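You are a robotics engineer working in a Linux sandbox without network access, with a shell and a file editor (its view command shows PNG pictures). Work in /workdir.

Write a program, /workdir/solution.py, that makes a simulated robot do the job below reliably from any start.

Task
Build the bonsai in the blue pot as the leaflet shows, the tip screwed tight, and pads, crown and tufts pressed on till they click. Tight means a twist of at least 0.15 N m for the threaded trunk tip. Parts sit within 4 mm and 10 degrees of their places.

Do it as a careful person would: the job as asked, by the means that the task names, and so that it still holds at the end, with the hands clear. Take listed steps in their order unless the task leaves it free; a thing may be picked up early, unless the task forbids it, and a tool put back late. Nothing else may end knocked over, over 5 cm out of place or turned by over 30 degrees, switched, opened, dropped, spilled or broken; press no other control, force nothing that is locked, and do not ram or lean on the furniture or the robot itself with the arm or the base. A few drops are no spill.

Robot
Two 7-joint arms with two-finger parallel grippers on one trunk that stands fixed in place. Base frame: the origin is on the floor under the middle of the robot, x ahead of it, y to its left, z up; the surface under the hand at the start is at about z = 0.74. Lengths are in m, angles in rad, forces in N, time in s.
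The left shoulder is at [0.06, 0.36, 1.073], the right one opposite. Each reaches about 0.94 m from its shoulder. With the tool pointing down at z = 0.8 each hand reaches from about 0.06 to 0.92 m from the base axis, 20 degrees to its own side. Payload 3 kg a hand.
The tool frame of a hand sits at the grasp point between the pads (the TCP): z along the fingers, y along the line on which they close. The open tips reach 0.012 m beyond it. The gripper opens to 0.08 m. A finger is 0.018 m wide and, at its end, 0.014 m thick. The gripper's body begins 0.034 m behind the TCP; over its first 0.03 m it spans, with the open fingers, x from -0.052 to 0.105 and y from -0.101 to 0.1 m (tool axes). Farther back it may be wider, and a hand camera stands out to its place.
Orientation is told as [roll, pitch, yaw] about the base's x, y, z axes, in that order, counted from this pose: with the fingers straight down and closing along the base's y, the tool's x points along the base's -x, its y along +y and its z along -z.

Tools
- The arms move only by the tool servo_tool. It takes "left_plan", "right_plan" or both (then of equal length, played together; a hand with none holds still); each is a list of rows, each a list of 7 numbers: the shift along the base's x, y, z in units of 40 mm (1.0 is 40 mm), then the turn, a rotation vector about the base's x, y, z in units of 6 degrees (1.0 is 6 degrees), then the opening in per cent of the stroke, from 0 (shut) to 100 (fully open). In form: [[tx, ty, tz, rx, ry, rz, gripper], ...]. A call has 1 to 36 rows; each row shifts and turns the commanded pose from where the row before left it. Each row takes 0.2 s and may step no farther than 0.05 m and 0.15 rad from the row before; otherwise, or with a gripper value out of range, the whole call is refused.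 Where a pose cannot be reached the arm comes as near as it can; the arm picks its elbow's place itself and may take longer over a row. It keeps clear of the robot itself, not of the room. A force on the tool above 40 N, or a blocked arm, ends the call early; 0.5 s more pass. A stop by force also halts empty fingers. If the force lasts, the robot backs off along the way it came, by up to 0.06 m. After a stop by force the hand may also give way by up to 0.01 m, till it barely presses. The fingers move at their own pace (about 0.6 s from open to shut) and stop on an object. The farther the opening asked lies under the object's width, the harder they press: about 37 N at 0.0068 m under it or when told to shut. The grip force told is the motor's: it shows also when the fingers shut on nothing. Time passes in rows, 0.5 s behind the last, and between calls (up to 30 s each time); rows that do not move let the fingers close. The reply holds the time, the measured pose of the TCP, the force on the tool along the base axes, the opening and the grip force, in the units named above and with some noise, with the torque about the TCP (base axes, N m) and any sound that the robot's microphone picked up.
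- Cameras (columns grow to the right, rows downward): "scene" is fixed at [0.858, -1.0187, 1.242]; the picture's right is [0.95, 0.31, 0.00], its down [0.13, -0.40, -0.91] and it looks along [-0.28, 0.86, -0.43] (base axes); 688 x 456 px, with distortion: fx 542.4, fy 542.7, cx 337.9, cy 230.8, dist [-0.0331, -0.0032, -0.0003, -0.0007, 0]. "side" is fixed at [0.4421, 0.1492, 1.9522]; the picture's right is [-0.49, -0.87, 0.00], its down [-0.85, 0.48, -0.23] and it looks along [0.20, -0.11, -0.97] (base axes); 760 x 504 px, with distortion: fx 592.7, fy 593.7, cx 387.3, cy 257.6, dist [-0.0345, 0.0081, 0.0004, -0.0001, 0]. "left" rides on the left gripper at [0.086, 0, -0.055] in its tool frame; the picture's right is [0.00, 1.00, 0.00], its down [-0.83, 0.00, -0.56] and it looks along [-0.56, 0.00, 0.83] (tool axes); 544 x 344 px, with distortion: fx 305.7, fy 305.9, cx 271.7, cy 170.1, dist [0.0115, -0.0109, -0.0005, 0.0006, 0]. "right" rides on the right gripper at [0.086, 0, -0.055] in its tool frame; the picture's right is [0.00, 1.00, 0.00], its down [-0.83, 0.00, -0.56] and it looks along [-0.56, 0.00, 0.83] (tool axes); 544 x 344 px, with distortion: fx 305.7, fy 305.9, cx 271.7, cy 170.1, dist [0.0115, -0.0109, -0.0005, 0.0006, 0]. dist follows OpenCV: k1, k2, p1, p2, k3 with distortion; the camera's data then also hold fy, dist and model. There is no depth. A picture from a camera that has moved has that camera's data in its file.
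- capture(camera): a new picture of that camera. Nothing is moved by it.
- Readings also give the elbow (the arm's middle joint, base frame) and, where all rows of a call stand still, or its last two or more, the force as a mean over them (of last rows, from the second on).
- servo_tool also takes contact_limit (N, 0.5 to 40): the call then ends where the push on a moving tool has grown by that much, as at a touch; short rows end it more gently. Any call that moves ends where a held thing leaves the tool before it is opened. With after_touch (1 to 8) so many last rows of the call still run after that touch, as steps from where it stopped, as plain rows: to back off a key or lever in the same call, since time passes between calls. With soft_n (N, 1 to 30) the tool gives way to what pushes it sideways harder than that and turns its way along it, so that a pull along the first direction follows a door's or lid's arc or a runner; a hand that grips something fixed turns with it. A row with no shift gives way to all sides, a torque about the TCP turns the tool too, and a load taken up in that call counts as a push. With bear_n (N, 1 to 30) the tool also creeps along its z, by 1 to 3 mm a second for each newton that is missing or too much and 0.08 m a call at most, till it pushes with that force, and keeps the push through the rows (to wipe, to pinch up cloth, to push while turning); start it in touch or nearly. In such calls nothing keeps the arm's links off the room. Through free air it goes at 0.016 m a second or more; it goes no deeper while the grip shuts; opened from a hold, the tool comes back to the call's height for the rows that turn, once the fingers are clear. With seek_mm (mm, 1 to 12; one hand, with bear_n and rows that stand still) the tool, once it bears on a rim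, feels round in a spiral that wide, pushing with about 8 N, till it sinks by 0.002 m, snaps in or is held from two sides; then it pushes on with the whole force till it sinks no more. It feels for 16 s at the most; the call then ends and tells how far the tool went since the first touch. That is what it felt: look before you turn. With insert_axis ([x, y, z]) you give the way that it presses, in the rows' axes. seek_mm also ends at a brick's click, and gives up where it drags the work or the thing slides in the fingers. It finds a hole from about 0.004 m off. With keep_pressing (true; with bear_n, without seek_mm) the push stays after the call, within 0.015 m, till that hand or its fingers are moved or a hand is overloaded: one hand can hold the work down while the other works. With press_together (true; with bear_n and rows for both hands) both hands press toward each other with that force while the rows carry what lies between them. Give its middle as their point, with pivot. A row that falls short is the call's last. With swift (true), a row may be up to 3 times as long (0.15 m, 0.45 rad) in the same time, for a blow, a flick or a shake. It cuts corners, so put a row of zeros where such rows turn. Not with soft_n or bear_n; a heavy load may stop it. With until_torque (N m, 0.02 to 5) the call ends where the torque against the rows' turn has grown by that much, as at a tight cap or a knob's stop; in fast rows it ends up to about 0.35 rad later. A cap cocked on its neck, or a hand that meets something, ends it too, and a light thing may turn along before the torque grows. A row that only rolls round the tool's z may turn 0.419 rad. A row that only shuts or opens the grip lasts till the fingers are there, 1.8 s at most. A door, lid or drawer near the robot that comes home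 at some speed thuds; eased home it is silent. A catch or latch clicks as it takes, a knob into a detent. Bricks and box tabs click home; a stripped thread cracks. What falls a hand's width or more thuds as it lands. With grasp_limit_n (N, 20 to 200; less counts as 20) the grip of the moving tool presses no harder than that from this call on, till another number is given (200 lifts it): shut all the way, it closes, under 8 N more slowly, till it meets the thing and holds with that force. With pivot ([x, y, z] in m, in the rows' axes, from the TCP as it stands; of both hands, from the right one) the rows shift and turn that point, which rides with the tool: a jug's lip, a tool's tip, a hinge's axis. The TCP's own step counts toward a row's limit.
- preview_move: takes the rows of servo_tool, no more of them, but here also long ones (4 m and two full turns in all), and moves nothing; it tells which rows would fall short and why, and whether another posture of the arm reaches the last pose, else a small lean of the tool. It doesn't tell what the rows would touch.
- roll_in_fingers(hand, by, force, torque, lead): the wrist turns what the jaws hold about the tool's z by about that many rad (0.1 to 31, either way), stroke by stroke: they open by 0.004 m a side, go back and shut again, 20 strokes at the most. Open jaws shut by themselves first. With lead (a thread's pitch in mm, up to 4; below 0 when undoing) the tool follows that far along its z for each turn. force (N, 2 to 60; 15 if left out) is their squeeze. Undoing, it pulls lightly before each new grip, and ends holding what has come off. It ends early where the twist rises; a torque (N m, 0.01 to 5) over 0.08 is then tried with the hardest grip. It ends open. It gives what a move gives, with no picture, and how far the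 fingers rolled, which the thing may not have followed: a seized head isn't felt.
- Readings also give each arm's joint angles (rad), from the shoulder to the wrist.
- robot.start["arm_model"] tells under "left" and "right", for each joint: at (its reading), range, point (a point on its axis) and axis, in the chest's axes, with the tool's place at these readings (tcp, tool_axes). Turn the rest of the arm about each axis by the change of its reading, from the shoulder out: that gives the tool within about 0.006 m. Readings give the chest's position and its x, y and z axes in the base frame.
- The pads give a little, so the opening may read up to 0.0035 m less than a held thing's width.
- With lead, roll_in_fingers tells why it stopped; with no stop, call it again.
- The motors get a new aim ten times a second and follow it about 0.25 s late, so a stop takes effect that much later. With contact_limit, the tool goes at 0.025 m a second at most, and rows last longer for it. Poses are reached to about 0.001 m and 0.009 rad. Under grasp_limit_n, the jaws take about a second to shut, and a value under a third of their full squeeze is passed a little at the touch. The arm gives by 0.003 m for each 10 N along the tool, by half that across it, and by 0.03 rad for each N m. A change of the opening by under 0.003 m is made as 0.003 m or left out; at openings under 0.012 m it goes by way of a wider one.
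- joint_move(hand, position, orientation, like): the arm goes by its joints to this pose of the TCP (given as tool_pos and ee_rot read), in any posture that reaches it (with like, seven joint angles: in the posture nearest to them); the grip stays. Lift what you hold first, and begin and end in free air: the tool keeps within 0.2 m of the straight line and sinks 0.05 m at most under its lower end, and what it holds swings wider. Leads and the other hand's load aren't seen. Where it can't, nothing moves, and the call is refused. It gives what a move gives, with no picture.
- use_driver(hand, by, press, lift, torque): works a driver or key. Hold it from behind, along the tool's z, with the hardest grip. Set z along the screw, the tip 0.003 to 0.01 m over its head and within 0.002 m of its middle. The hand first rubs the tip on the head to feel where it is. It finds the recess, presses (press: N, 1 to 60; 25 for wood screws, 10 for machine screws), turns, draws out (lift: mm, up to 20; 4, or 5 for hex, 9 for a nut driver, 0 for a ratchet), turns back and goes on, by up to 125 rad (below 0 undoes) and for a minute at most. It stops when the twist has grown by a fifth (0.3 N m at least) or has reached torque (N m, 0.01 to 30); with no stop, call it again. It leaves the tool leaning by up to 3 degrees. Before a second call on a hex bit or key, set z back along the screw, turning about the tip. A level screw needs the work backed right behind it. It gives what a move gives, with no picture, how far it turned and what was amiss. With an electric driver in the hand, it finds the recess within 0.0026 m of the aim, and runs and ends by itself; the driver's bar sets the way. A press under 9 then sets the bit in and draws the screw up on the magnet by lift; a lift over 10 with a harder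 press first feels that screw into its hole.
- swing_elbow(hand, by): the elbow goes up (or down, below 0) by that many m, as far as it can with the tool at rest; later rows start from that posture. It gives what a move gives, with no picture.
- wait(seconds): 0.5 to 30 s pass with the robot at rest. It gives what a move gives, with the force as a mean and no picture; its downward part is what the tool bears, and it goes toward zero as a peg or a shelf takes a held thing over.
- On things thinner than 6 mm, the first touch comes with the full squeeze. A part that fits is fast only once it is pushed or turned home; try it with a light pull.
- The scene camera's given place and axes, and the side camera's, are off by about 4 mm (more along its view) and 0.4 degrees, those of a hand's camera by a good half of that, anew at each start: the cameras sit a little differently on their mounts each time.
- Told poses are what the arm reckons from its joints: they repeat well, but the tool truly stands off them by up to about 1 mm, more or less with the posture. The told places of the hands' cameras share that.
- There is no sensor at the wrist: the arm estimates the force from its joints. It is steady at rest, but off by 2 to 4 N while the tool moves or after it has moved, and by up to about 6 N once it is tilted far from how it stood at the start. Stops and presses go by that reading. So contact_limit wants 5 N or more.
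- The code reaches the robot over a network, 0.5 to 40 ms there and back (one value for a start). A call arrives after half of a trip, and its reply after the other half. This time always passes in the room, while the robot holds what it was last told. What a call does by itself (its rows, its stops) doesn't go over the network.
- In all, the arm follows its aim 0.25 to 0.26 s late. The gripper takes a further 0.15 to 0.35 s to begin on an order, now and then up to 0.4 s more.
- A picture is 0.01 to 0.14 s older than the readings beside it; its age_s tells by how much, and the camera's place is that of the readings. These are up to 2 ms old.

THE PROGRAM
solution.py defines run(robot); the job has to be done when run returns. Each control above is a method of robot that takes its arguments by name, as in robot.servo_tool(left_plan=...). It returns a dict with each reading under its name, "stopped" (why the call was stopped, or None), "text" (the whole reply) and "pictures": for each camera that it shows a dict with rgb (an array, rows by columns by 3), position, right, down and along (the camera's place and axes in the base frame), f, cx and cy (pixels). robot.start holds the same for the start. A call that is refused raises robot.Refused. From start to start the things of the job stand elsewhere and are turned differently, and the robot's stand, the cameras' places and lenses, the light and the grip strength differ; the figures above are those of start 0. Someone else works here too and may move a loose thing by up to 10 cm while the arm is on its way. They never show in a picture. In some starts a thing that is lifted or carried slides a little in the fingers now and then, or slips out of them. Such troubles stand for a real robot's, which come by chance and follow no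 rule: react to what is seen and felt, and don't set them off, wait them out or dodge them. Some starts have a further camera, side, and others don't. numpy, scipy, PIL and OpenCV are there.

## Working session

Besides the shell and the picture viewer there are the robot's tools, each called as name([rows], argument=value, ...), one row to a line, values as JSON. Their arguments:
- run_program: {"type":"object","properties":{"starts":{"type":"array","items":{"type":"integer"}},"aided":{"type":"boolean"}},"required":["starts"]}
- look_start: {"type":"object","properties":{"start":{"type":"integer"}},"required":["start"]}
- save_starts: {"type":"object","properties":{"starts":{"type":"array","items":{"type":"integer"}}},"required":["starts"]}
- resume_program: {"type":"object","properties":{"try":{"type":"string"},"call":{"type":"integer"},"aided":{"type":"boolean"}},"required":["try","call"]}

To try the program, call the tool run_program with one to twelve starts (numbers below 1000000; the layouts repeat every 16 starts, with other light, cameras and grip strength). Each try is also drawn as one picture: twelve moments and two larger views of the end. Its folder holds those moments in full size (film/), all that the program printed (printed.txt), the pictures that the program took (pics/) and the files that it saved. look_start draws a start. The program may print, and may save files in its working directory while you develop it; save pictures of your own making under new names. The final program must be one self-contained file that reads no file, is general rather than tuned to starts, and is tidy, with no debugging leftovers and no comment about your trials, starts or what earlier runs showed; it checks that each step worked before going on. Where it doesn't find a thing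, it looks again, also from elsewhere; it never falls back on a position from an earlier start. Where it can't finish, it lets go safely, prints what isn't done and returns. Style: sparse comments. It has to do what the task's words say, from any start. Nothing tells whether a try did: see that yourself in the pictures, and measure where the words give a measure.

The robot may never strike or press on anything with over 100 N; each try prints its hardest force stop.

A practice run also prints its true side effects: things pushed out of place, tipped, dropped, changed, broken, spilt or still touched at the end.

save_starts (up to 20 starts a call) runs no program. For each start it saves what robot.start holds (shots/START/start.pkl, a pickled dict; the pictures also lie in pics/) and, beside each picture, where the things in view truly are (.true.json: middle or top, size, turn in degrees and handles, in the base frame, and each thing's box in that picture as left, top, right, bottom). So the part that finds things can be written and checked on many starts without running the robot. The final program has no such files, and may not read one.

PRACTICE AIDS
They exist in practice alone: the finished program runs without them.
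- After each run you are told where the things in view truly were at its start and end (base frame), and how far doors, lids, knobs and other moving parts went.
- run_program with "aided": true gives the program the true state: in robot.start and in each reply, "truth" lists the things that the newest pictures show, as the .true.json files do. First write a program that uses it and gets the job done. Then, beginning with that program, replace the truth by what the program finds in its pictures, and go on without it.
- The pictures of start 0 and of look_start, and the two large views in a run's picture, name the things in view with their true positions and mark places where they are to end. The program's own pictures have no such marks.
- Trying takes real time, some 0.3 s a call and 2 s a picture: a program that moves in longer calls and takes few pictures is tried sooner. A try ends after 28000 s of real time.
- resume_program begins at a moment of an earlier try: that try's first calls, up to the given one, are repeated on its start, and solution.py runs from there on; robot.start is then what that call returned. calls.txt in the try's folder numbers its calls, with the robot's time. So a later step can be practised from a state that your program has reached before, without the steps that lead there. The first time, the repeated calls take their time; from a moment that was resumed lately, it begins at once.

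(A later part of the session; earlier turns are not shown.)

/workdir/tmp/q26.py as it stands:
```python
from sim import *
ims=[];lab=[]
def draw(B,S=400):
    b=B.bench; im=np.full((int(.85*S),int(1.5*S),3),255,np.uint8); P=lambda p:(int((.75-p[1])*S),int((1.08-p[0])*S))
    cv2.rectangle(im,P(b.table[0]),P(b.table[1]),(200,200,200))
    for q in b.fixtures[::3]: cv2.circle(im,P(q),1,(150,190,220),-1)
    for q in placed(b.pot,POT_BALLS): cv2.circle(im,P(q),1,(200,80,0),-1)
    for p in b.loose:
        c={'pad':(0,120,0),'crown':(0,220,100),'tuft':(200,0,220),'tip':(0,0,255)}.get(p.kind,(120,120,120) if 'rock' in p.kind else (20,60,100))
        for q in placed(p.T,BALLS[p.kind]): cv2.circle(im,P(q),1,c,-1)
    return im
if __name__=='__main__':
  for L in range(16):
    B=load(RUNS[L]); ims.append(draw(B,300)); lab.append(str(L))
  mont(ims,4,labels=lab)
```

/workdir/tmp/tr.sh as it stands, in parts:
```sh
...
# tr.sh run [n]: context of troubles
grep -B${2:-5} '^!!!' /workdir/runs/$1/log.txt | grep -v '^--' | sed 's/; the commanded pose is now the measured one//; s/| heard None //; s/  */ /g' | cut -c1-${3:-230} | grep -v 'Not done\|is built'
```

```bash
cd /workdir; awk '/== 10 /{f=1} f' runs/041_start109/log.txt | grep -v 'held \[\| part \[\|elbow' | sed 's/mounts.*//; s/; the commanded pose is now the measured one//' | cut -c1-260 | head -48; grep -m1 '\] pot \[' runs/041_start109/log.txt | cut -c1-80; grep 'shift_pot' runs/041_start109/log.txt
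```

```text
[556|175|c313] == 10 tip
[556|177|c313] plan tip left cost 2.27 lean 105 w 26 at [4. 0. 8.] drop 0 from [660.7 449.9 762.5] z[-0.12, -0.14, -0.98] h115.2 to [702.   64.7 938.9] z[-0.17, -0.95, 0.26] h-100.0
[572|177|c322]   took tip w 0.0244 grip 26.5
[577|177|c325]    pot [73] [0. 0. 0.]mm [0. 0. 0.]deg share 0.00 n0 last 0.00 n0
[579|177|c328]    pot [73, 74] [-0.5  0.4  0. ]mm [-0.  -0.   0.1]deg share 0.25 n485 last 0.25 n485
!!! tip: the pot is not where it was
[634|187|c362] pot [692.3  71.3 740.5] z[0.0, 0.0, 1.0] h178.2 
[634|187|c362] loose 10 [('crown', 670, -263, 0), ('pad', 805, -440, 0), ('pad', 833, -310, 0), ('pad', 620, -355, 0), ('pad', 848, -170, 0), ('pad', 575, -445, 0), ('pad', 505, -305, 0), ('pad', 555, -223, 0), ('pad', 545, 37, 0), ('tip', 492, -54, 114)]
[634|250|c362] >> shift_pot [-42.5   2.2   0.1]mm [ 0.  -0.  -0.2]deg
[634|250|c362] >> move_aside ('pad', array([545. ,  37.5]))
[634|250|c362] plan pad right cost 0.28 lean -0 w 52 at [0. 0. 5.] drop 0 from [545.   37.5 754.6] z[0.0, 0.0, -1.0] h180.0 to [ 740.  -185.   754.6] z[0.0, 0.0, -1.0] h180.0
[679|251|c374]   took pad w 0.0488 grip 25.7
[704|252|c382]    pot [89] [0.4 0.8 0.5]mm [ 0.  -0.1  0.1]deg share 0.86 n1053 last 0.86 n1053
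[712|252|c389]     left stopped: stopped in row 4 (left hand): the held thing left the tool | heard None F [2.1, 2.4, 1.3] w 0.0 z 0.9597 []
[716|252|c392]    pot [90] [ 7.1 -3.  -0.6]mm [ 0.   0.  -2.5]deg share 0.83 n1004 last 0.83 n1004
[716|252|c392] >> make_room 
[716|255|c392] == 10 tip
[716|256|c392] plan tip left cost 1.40 lean 85 w 26 at [0.  0.  2.5] drop 0 from [499.7 -48.8 757. ] z[-0.4, -0.26, -0.88] h-146.8 to [698.6  55.2 937.3] z[-0.34, -0.94, -0.09] h70.0
[739|256|c404]   took tip w 0.0244 grip 26.1
[749|258|c406]    pot [93] [0. 0. 0.]mm [0. 0. 0.]deg share 0.00 n0 last 0.00 n0
[752|259|c410]    pot [93, 94] [-0.2 -0.7 -0.4]mm [ 0. -0. -0.]deg share 0.52 n468 last 0.52 n468
[755|259|c412]   lowered to 10.4 (asked 3) off [-0.9 -0.1 10.4]mm [ 0.2 -0.1 -0.1]deg F [2.3, 3.4, -1.4] w 0.0244
[755|259|c413]     left stopped: stopped in row 3 (left hand): it sank and bears again, or is held from two sides | heard None F [2.2, 3.1, -0.7] w 0.0244 z 0.9399 [(' first touch', [0.0015, 0.0023, -0.0072])]
[760|259|c413]   pressed 8 seek 3 off [0.6 2.4 3.2]mm [ 0.2 -0.1 -0.2]deg F [2.2, 3.1, -0.7] w 0.0244
[768|259|c418]    pot [95] [-0.1  0.3  0.3]mm [-0.  -0.   0.1]deg share 0.78 n853 last 0.78 n853
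[777|259|c427]     left stopped: None | heard None F [-0.3, 3.5, -0.4] w 0.0388 z 0.9471 [('ngers rolled', 16.232)]
[837|260|c428]     left stopped: the twist at the wrist rose to the torque asked for | heard None F [-1.5, 2.9, -0.9] w 0.0396 z 0.9452 [('ngers rolled', 9.844)]
[897|260|c432]     left stopped: stopped in row 6 (left hand): the torque grew by the amount asked | heard None F [1.2, 1.8, -3.0] w 0.0244 z 0.9453 []
[911|260|c440]     left stopped: stopped in row 6 (left hand): the torque grew by the amount asked | heard None F [0.2, 3.2, 0.5] w 0.0244 z 0.9455 []
[917|260|c443] >> confirm 
[917|260|c444]    pot [96] [-0.3  0.5 -0.4]mm [ 0.   0.  -0.2]deg share 0.70 n959 last 0.70 n959
[917|260|c444]    built [96] [0.2 0.1 0. ]mm [ 0.  -0.   0.1]deg share 0.84 n76 last 0.84 n76
[917|260|c444] == 11 pad on the red section
[917|274|c444] >> move_aside ('pad', array([ 740.5, -184.4]))
[917|298|c444] plan pad right cost 0.21 lean -0 w 52 at [0. 0. 5.] drop 0 from [ 740.4 -184.4  754.7] z[0.0, -0.0, -1.0] h-4.5 to [485.  -50.  754.6] z[0.0, 0.0, -1.0] h180.0
[972|298|c459]   took pad w 0.0488 grip 26.5
[985|317|c464] >> move_aside ('pad', array([484.9, -50.2]))
[985|339|c464] >> move_aside ('pad', array([ 847.5, -170. ]))
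[985|361|c464] >> move_aside ('pad', array([ 555. , -222.5]))
!!! pad on the red section: no grasp takes the pad to its place
[1052|395|c492] pot [690.   69.1 741.4] z[0.0, -0.0, 1.0] h175.6 
[1052|395|c492] loose 9 [('crown', 670, -260, 0), ('pad', 575, -445, 0), ('pad', 485, -50, 0), ('pad', 833, -310, 0), ('pad', 808, -440, 0), ('pad', 505, -305, 0), ('pad', 620, -355, 0), ('pad', 848, -168, 0), ('pad', 555, -223, 0)]
[1052|400|c492] >> make_room 
[1052|403|c492] == 11 pad on the red section
[1052|420|c492] >> move_aside ('pad', array([485., -50.]))
[1052|444|c492] >> move_aside ('pad', array([ 847.5, -167.5]))
[1052|463|c492] >> move_aside ('pad', array([ 555. , -222.5]))
!!! pad on the red section: no grasp takes the pad to its place
[91|10|c55] pot [729.7  73.6 740.6] z[0.0, 0.0, 1.0] h178.0 mounts [array([ 1.1,
[91|114|c55] >> shift_pot [-40.   0.   0.]mm [0. 0. 0.]deg
[634|250|c362] >> shift_pot [-42.5   2.2   0.1]mm [ 0.  -0.  -0.2]deg
[1446|1035|c663] >> shift_pot [-40.6   4.8  -0.2]mm [-0.1  0.   2.3]deg
```

```bash
cd /workdir; wc -l src/*.py; cat tmp/mk.sh; ps aux | grep -c syn.py; tail -20 tmp/syn0.txt
```

```text
   104 src/a_base.py
   251 src/b_models.py
   255 src/c_view.py
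   109 src/d_arm.py
   215 src/e_hand.py
   285 src/f_find.py
   189 src/g_bench.py
   150 src/h_plan.py
   621 src/i_job.py
  2179 total
#!/bin/bash
# mk.sh [extra files]: builds solution.py
cd /workdir; cat src/[a-z]_*.py "$@" > solution.py; python3 -m py_compile solution.py && wc -l solution.py
2
16 ok 86s [small rock [583. -44.]->[505.  47.] 0.1] [POT [-35. -20.] 0] [tip [859.  20.]->[ 520. -253.] 3.7] (11s) [pad [ 668. -183.]->[ 700. -373.] 0.3] (29s) . . . . . redL2.8 yelL2.2 . . . . . . . . . . . . croR2.2
17 ok 85s (4s) (13s) . . . . . redR2.1 . . . . tipR2.2 . . . . . . . . .
18 ok 70s (4s) (12s) . . . . . redL2.3 yelL2.2 . . . . . . . . . . . . .
19 ok 129s [pad [748. -88.]->[ 560. -340.] 0.2] [small rock [554.  -8.]->[ 560. -190.] 0.0] [POT [ -60. -104.] -20] [POT [0. 0.] 0] (61s) [pad [867.  21.]->[800. 110.] 1.7] [crown [ 829. -109.]->[ 695. -310.] 1.1] (81s) . . . . . redL2.3 . . . . tipR2.0 . . . . . . . . .
20 ok 86s [pad [583.  31.]->[ 730. -210.] 0.3] [POT [-40.   0.] 20] [pad [870. -48.]->[ 730. -315.] 1.7] (11s) [white [847. 437.]->[ 550. -285.] 2.6] [tip [513.  58.]->[ 850. -210.] 1.3] [pad [569. 135.]->[ 685. -420.] 0.5] (34s) . . . . . redL2.3 . . . . . . padL2.3 . . . . . . .
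21 ok 80s (5s) (16s) . . . . . redL2.8 . . . . . . . . . . . . . .
22 ok 93s (4s) (15s) . . . . . redL2.3 . . . . . . . . . . . . . .
23 ok 71s (6s) [white [703. 354.]->[ 623. -233.] 2.3] (19s) . . . . . redL3.0 . . . . tipL3.2 padL2.3 . . . . . . . .
24 ok 59s (4s) (13s) . . . . . . . . . . . . . . . . . . . .
25 ok 63s (5s) (11s) . . . . . redL2.8 . bluR2.1 . . . . . . . . . . . .
26 ok 62s (5s) (13s) . . . . . redL2.3 yelL2.5 . . . . . . . . . . . . .
27 ok 137s [blue [736. 267.]->[480. 167.] 0.4] [POT [-35.  20.] 20] (69s) (83s) . . smaR2.3 . . . . . . . . . . . . padR2.4 padL2.4 padL2.7 . .
28 ok 76s [POT [-40.   0.] 0] (7s) (19s) . . . . . redL3.2 yelL2.9 bluR2.4 . . . . . . . . . . . .
29 ok 82s [pad [542.  53.]->[470.   7.] 0.3] [POT [-40.   0.] 0] (13s) [white [862. 250.]->[470. -83.] 2.3] [tip [ 888. -142.]->[ 785. -158.] 1.9] (29s) . . . . . redL2.3 . . . . . . . . . . . . . .
30 ok 70s (6s) [crown [519. -53.]->[ 525. -345.] 0.1] (22s) . . . . . redL2.5 . . . . . . . . . . . . . .
31 ok 88s (6s) [white [859.  97.]->[435.  85.] 3.5] [tip [795.  82.]->[ 465. -200.] 2.4] (30s) . . . . . redL2.8 . . . . . . . . . . . . . .
32 ok 63s [POT [-40.   0.] 0] [pad [857. -31.]->[ 670. -313.] 2.1] [pad [ 670. -313.]->[ 550. -238.] 0.2] (8s) [blue [571. 156.]->[ 670. -373.] 0.6] (25s) . . . . . redL3.4 . . . . . . . . . . . . . .
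33 ok 82s (4s) (13s) . . . . . redL2.4 . . . . . . . . . . . . . .
34 ok 59s (4s) (14s) . . . . . redL2.3 yelL2.2 . . . . . . . . . . . . .
35 ok 80s [large rock [591.  93.]->[ 500. -220.] 0.2] [POT [-40.   0.] 0] [pad [829. -44.]->[ 740. -265.] 0.8] [pad [ 740. -265.]->[ 725. -205.] 0.2] [pad [ 725. -205.]->[ 725. -205.] 0.2] [POT [-20.  35.] 20] [pad [842.  31.]->[830. -40.] 1.9] [pad [830. -40.]->[ 545. -295.] 0.7] [POT [ 60. -35.] -20] (13s) (22s) . . . . . . . . . . tipR2.3 . . . . . . . . .
```

```bash
cd /workdir; cat src/a_base.py src/b_models.py
```

```text
"""Builds the cloud bonsai kit with two arms, guided by the hand cameras."""
from collections import Counter
from copy import copy
from functools import cache, cached_property
from itertools import chain, combinations, product

import cv2
import numpy as np
from scipy.interpolate import CubicSpline
from scipy.optimize import linear_sum_assignment
from scipy.spatial.distance import cdist
from scipy.spatial.transform import Rotation

MM = 1e-3
UP = np.array([0.0, 0.0, 1.0])
DOWNWARD = np.diag([-1.0, 1.0, -1.0])
HANDS = ("left", "right")


# ---------------------------------------------------------------- geometry

def unit(v):
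    v = np.asarray(v, float)
    return v / np.maximum(np.linalg.norm(v, axis=-1, keepdims=True), 1e-12)


def norm(v):
    return float(np.linalg.norm(v))


def turn(rotvec):
    return cv2.Rodrigues(np.asarray(rotvec, float))[0]


def rotvec(R):
    return Rotation.from_matrix(R).as_rotvec()


def yawed(angle):
    return turn(UP * angle)


def align(a, b):
    """The smallest turn that takes direction a to direction b."""
    axis = np.cross(unit(a), unit(b))
    return turn(unit(axis) * np.arctan2(norm(axis), unit(a) @ unit(b)))


def pose(R=None, p=(0, 0, 0)):
    T = np.eye(4)
    T[:3, 3] = p
    if R is not None:
        T[:3, :3] = R
    return T


def inverse(T):
    return pose(T[:3, :3].T, -T[:3, :3].T @ T[:3, 3])


def apply(T, points):
    return np.asarray(points, float) @ T[:3, :3].T + T[:3, 3]


def shifted(T, by):
    return pose(T[:3, :3], T[:3, 3] + by)


def nudged(T, step):
    """T shifted by step[:3] and turned about its origin by step[3:]."""
    return pose(turn(step[3:]) @ T[:3, :3], T[:3, 3] + step[:3])


def swung(T, centre, angle):
    """T turned about the upright through a point."""
    return pose(yawed(angle), centre - yawed(angle) @ centre) @ T


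def difference(A, B):
    """The shift and turn that take pose B to pose A."""
    return np.r_[A[:3, 3] - B[:3, 3], rotvec(A[:3, :3] @ B[:3, :3].T)]


def untwisted(T, like):
    """T with its turn about its own z taken from `like`."""
    return pose(align(like[:3, 2], T[:3, 2]) @ like[:3, :3], T[:3, 3])


def facing(place, yaw=0.0, pitch=0.0):
    """A tool pose, in degrees from straight down; a negative pitch lifts the camera's side."""
    return pose(yawed(np.radians(yaw)) @ turn([0, -np.radians(pitch), 0]) @ DOWNWARD, place)


def heading(v):
    return float(np.arctan2(v[1], v[0]))


def tilt_of(T):
    return float(np.arccos(np.clip(T[2, 2], -1, 1)))


def ring(x, y, z, r, n=16):
    a = np.arange(n) * 2 * np.pi / n
    return np.c_[x + r * np.cos(a), y + r * np.sin(a), np.full(n, z)]


# ---------------------------------------------------------------- the kit (mm; built parts share the pot's axes)

BARK, DISC, HOLE, PEG, RIM, IN_MOSS, STEEL, LEAF, BLOSSOM, STONE, FOOT, FINGER, BLANK = range(1, 14)
# The mix of red, green and blue in which a material stands out; all zero means any contrast.
MATERIALS = {m: np.array(mix, float) for m, mix in {
    BARK: (0.8, -1.5, -0.2), DISC: (0.4, 0.3, 0.4), HOLE: (-0.4, -0.3, -0.4), PEG: (-1.5, 1.5, 0),
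    RIM: (0, -1, 1), IN_MOSS: (0, -1, 1), STEEL: (0, 0, 0), LEAF: (-0.6, 0, -0.2), BLOSSOM: (0.5, -1, 0),
    STONE: (0, 0, 0), FOOT: (0, 0, 0), FINGER: (-0.33, -0.33, -0.33)}.items()}
# How far a material's contour strays from its model, in mm.
ROUGHNESS = np.array([1, 0.7, 0.1, 0.1, 0.2, 0.5, 0.2, 0.3, 1.5, 1.5, 0.8, 0.2, 0.2, 1]) * MM
COVERS = [(DISC, BARK), (HOLE, DISC), (PEG, BARK), (STEEL, IN_MOSS), (STEEL, RIM), (PEG, IN_MOSS), (STEEL, DISC),
          (STEEL, HOLE), (STEEL, BARK)]

SECTION_HEIGHT, SECTION_PITCH = 25.5, 26.0
PEG_FOOT, PEG_LENGTH = 28.0, 9.0
# foot and top as (x, y, radius), the coloured disc's radius, and each twig's nodes up to its peg
SECTIONS = {
    "red": ((0, 0, 20.9), (-4, 0, 18.8), 16.65,
            [[(-21, 4, 13.5), (-50, 6, 11), (-72, 25, 10.6), (-85, 32, 19), (-88, 33, 25)],
             [(-21, 4, 13.5), (-51, 7, 10.6), (-82, -14.6, 9), (-99, -24, 18), (-104, -25, 25)]]),
    "yellow": ((-4, 0, 18.9), (4, -1, 17.4), 15.28,
               [[(17, 1, 13), (52, -3, 10.5), (82, -15.5, 9.3), (100, -21.5, 17.5), (104, -22, 25)],
                [(17, -1, 13), (48, -3.5, 10.8), (69.7, 22.5, 9.6), (81.5, 33, 18.4), (86, 34, 25)]]),
    "blue": ((4, -1, 17.7), (2, 3, 16.1), 13.85,
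             [[(0, 13, 13), (5, 39, 10.7), (18.7, 59, 9.7), (26, 71.3, 17.5), (27, 74, 25)],
              [(1, 13, 13), (4, 39, 10.2), (-19, 56, 9.2), (-29.7, 66.5, 17.5), (-30, 70, 25)]]),
    "white": ((2, 3, 16.1), (-3, 0, 14.8), 12.55,
              [[(-11, -1, 13), (-32, 0.2, 10.5), (-44, -4.6, 10.5), (-54, -7.4, 17.2), (-56, -8, 25)]]),
    "orange": ((-3, 0, 14.9), (0, 0, 13.1), 10.83,
               [[(11, -1, 12.7), (26, -8.6, 12), (43, -7.7, 12), (49.3, -6.8, 18), (52, -8, 25)]]),
}
POT_HALF = (105, 70)
MOSS, RIM_TOP, STUMP_TOP, ROD_TOP, STUD_TOP = 43.5, 47.0, 57.5, 186.0, 198.7
ROD = (-8, 16)
HOLLOW_DEPTH = 6.0
HOLLOWS = {"large rock": (66, -34, 16.7), "medium rock": (74, 28, 13.65), "small rock": (-72, -36, 10.65)}
TUFT_PEGS = [(24, -40, 46.3), (-36, -40, 46.3)]
# (height, radius) pairs of the round parts
PROFILES = {
    "large rock": [(0, 15), (10, 15.5), (18, 16.7), (28, 14.3), (36, 9), (40, 3)],
    "medium rock": [(0, 12), (8, 12.3), (14, 13.5), (22, 11.5), (28, 7.3), (31, 2.3)],
    "small rock": [(0, 9), (7, 9.3), (12, 10.8), (18, 9.5), (23.5, 6), (26, 2)],
    "tuft": [(0, 9.6), (5.4, 13.9), (10.7, 14.1), (17.2, 11.6), (21.4, 4.9)],
    "pad": [(0, 21), (6, 25.9), (12, 25.3), (19, 20.9), (23.9, 7)],
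    "crown": [(0, 23), (7, 29), (15, 29), (25, 23), (32, 8)],
    "tip": [(0, 13), (15.2, 12.8), (26.2, 7.2), (30, 4)],
}
LEAFY = ("tuft", "pad", "crown")
TIP_PEG_FOOT = 30.0
LEAFLET_WIDTH = 0.42
# the pegs and rests on the wooden board, from its middle
BOARD_PEGS = [(-98, -99), (-98, -4), (-98, 96), (57, -85), (57, 96)]
BOARD_RESTS = [(-61, -105), (-49, -10), (-49, 90)]


class Model:
    """A body as convex pieces, each a material and its corner points; higher pieces cover lower ones."""

    def __init__(self, pieces):
        pieces = sorted(pieces, key=lambda piece: piece[1][:, 2].max())
        self.points = np.vstack([points for _, points in pieces]) * MM
        ends = np.cumsum([0] + [len(points) for _, points in pieces])
        self.pieces = [(m, np.arange(ends[i], ends[i + 1])) for i, (m, _) in enumerate(pieces)]

    def bodies(self, T):
        return [apply(T, self.points[index]) for _, index in self.pieces]


def box(x0, x1, y0, y1, z0, z1):
    return np.array([[x, y, z] for x in (x0, x1) for y in (y0, y1) for z in (z0, z1)], float)


def lathe(x, y, profile, n=16):
    return np.vstack([ring(x, y, z, r, n) for z, r in profile])


def twig_line(nodes, n=12):
    line = CubicSpline(np.linspace(0, 1, len(nodes)), nodes, bc_type="natural")(np.linspace(0, 1, n + 1))
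    return line, np.linspace(5.8, 2.8, n + 1)


def twig_pieces(nodes):
    line, radii = twig_line(nodes)
    along = unit(np.gradient(line, axis=0))
    side = unit(np.cross(UP, line[-1] - line[0]))
    side = unit(side - along * (along @ side)[:, None])
    circle = ring(0, 0, 0, 1, 12)
    rings = line[:, None] + radii[:, None, None] * (side[:, None] * circle[:, :1]
                                                    + np.cross(along, side)[:, None] * circle[:, 1:2])
    return [(BARK, np.vstack(rings[i:i + 2])) for i in range(len(line) - 1)]


def peg_pieces(x, y, z):
    return [(BARK, lathe(x, y, [(z - 3.3, 5.9), (z, 5.9)])),
            (PEG, lathe(x, y, [(z, 2.04), (z + PEG_LENGTH - 1.1, 2.04), (z + PEG_LENGTH - 0.1, 1.04)], 12))]


def section_pieces(name):
    foot, top, disc, twigs = SECTIONS[name]
    h = SECTION_HEIGHT
    pieces = [(BARK, np.vstack([ring(foot[0], foot[1], 0, foot[2]), ring(top[0], top[1], h - 0.1, top[2])])),
              (DISC, ring(top[0], top[1], h, disc, 32))]
    pieces.append((HOLE, box(-4.11, 4.11, -4.11, 4.11, h + 0.02, h + 0.02)))
    for nodes in twigs:
        pieces += twig_pieces(nodes) + peg_pieces(*nodes[-1][:2], PEG_FOOT)
    return pieces


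def rod_pieces(above):
    x, y = ROD
    return [(STEEL, box(x - 4, x + 4, y - 4, y + 4, above, ROD_TOP)),
            (STEEL, lathe(x, y, [(ROD_TOP, 2.9), (STUD_TOP - 1, 2.9), (STUD_TOP, 1.9)]))]


def tray_pieces():
    (x, y), wall, rim = POT_HALF, 5.8, RIM_TOP
    pieces = []
    for s in (-1, 1):
        pieces.append((RIM, np.vstack([box(12 - x, x - 12, s * (y - wall), s * (y - wall), MOSS, rim),
                                       box(12 - x, x - 12, s * y, s * y, rim, rim)])))
        pieces.append((RIM, np.vstack([box(s * (x - wall), s * (x - wall), 12 - y, y - 12, MOSS, rim),
                                       box(s * x, s * x, 12 - y, y - 12, rim, rim)])))
        pieces += [(BLANK, box(s * (x - 14), s * (x + 2), t * (y - 14), t * (y + 2), MOSS, rim + 1)) for t in (-1, 1)]
    pieces += [(IN_MOSS, ring(hx, hy, MOSS, r, 32)) for hx, hy, r in HOLLOWS.values()]
    for px, py, pz in TUFT_PEGS:
        pieces += [(IN_MOSS, lathe(px, py, [(MOSS, 5.75), (pz, 5.75)])),
                   (BLANK, lathe(px, py, [(pz, 2), (pz + PEG_LENGTH, 2)]))]
    return pieces + [(IN_MOSS, lathe(*ROD, [(MOSS, 28.5), (STUMP_TOP, 20.9)]))]


def part_pieces(kind):
    if kind in SECTIONS:
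        return section_pieces(kind)
    if kind == "tip":
        return [(BARK, lathe(0, 0, PROFILES[kind][:3])), (BARK, lathe(0, 0, PROFILES[kind][2:]))] + peg_pieces(
            0, 0, TIP_PEG_FOOT)
    material = STONE if kind in HOLLOWS else BLOSSOM if kind == "tuft" else LEAF
    return [(material, lathe(0, 0, PROFILES[kind], 24))]


def foot_model(rock):
    """A rock's round foot; its uneven body only hides things."""
    radius = HOLLOWS[rock][2]
    body = [(8, radius + 1)] + [(z, r + 1.5) for z, r in PROFILES[rock][2:]]
    return Model([(FOOT, lathe(0, 0, [(1, radius - 0.55), (7, radius + 0.45)], 48)), (BLANK, lathe(0, 0, body, 24))])


def finger_pieces(width):
    """Both fingers in the tool frame, in m."""
    pieces = []
    for s in (-1, 1):
        inner = s * width / 2 / MM
        tip = box(-9.5, 9.5, inner, inner + s * 15, -10, 12)
        shank = np.vstack([box(-10, 10, inner + s * 4, inner + s * 15, -10, -10),
                           box(-11, 11, inner + s * 14, inner + s * 27, -50, -26)])
        pieces += [tip * MM, shank * MM]
    return pieces


def finger_model(width):
    """The fingers' edges that their own camera sees against the table."""
    y, pieces = width / 2 / MM, []
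    for s in (-1, 1):
        pieces += [(FINGER, box(8.61, 8.61, s * (y + 1), s * (y + 9.61), -6.05, 9.27)),
                   (FINGER, box(-8.61, 8.61, s * (y + 1), s * (y + 8.38), -6.05, -6.05)),
                   (BLANK, box(-10, 10, s * (y - 2), s * (y + 2.5), -9, 11))]
    return Model(pieces)


def balls_at(points, radius):
    points = np.reshape(points, (-1, 3))
    return np.c_[points, np.broadcast_to(radius, len(points))]


def spaced(corners, step):
    """Points along the line through the corners."""
    corners = np.asarray(corners, float)
    run = np.r_[0, np.cumsum(np.linalg.norm(np.diff(corners, axis=0), axis=1))]
    at = np.linspace(0, run[-1], int(run[-1] / step) + 2)
    return np.column_stack([np.interp(at, run, column) for column in corners.T])


def shell_balls(x, y, profile):
    rings = [ring(x, y, z - 2, max(r - 2, 0), int(r) + 1) for z, r in spaced([*profile, (profile[-1][0], 0)], 7)]
    return balls_at(np.vstack(rings), 3)


def peg_balls(x, y, z):
    return np.array([[x, y, z - 3, 6], [x, y, z + 3, 2.5], [x, y, z + PEG_LENGTH - 2, 2.5]])


def twig_balls(name):
    return np.vstack([balls for nodes in SECTIONS[name][3]
                      for balls in (balls_at(*twig_line(nodes, 18)), peg_balls(*nodes[-1][:2], PEG_FOOT))]) * MM


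def part_balls(kind):
    if kind in SECTIONS:
        foot, top = SECTIONS[kind][:2]
        body = [shell_balls(*foot[:2], [(3, foot[2]), (10, foot[2])]),
                shell_balls(*top[:2], [(17, top[2]), (SECTION_HEIGHT, top[2])])]
        return np.vstack([np.vstack(body) * MM, twig_balls(kind)])
    pegs = [peg_balls(0, 0, TIP_PEG_FOOT)] if kind == "tip" else []
    return np.vstack([shell_balls(0, 0, PROFILES[kind]), *pegs]) * MM


def pot_balls():
    x, y = np.array(POT_HALF) - 3
    walls = [spaced([(x, y, z), (-x, y, z), (-x, -y, z), (x, -y, z), (x, y, z)], 8) for z in (14, 29, RIM_TOP - 3)]
    moss = [spaced([(9 - x, row, MOSS - 3), (x - 9, row, MOSS - 3)], 13) for row in np.arange(9 - y, y, 13)]
    return np.vstack([balls_at(np.vstack(walls + moss), 3.3), shell_balls(*ROD, [(MOSS, 28.5), (STUMP_TOP, 21)]),
                      balls_at(spaced([(*ROD, STUMP_TOP), (*ROD, ROD_TOP - 4)], 4), 5.4),
                      balls_at(spaced([(*ROD, ROD_TOP), (*ROD, STUD_TOP - 2.5)], 3), 3.2),
                      *(peg_balls(*peg) for peg in TUFT_PEGS)]) * MM


def board_balls():
    pegs = [[x, y, z, 3.5] for x, y in BOARD_PEGS for z in (2, 7)]
    rests = [[x + dx, y + dy, 2, 3.5] for x, y in BOARD_RESTS for dx in (-2, 2) for dy in (-9, -3, 3, 9)]
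    return np.array(pegs + rests) * MM


class Step:
    """One part's place in the pot's frame, how far above it the part enters, and the section that bears it."""

    def __init__(self, kind, place, entry, on=None):
        self.kind, self.place, self.entry, self.on = kind, pose(None, np.array(place) * MM), entry * MM, on
        self.name = kind + " section" * (kind in SECTIONS) + (f" on the {on.name}" if on else "")
        self.askew = 0.0  # a section's turn within its play on the rod

    @property
    def seat(self):
        return swung(self.place, np.r_[ROD, 0] * MM, (self.on or self).askew)


def leaflet_steps():
    rocks = [Step(kind, (x, y, MOSS - HOLLOW_DEPTH), HOLLOW_DEPTH) for kind, (x, y, _) in HOLLOWS.items()]
    tufts = [Step("tuft", peg, PEG_LENGTH) for peg in TUFT_PEGS]
    levels = STUMP_TOP + SECTION_PITCH * np.arange(len(SECTIONS) + 1)
    trunk = [Step(name, (*ROD, z), STUD_TOP - z) for name, z in zip([*SECTIONS, "tip"], levels)]
    pads = [Step("pad", (*np.add(ROD, nodes[-1][:2]), z + PEG_FOOT), PEG_LENGTH, section)
            for section, z in zip(trunk[:-1], levels) for nodes in SECTIONS[section.kind][3]]
    return rocks + tufts + trunk + pads + [Step("crown", (*ROD, levels[-1] + TIP_PEG_FOOT), PEG_LENGTH, trunk[-1])]


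KINDS = [*SECTIONS, *PROFILES]
MODELS = {kind: Model(part_pieces(kind)) for kind in KINDS}
BALLS = {kind: part_balls(kind) for kind in KINDS}
POT_BALLS = pot_balls()
```

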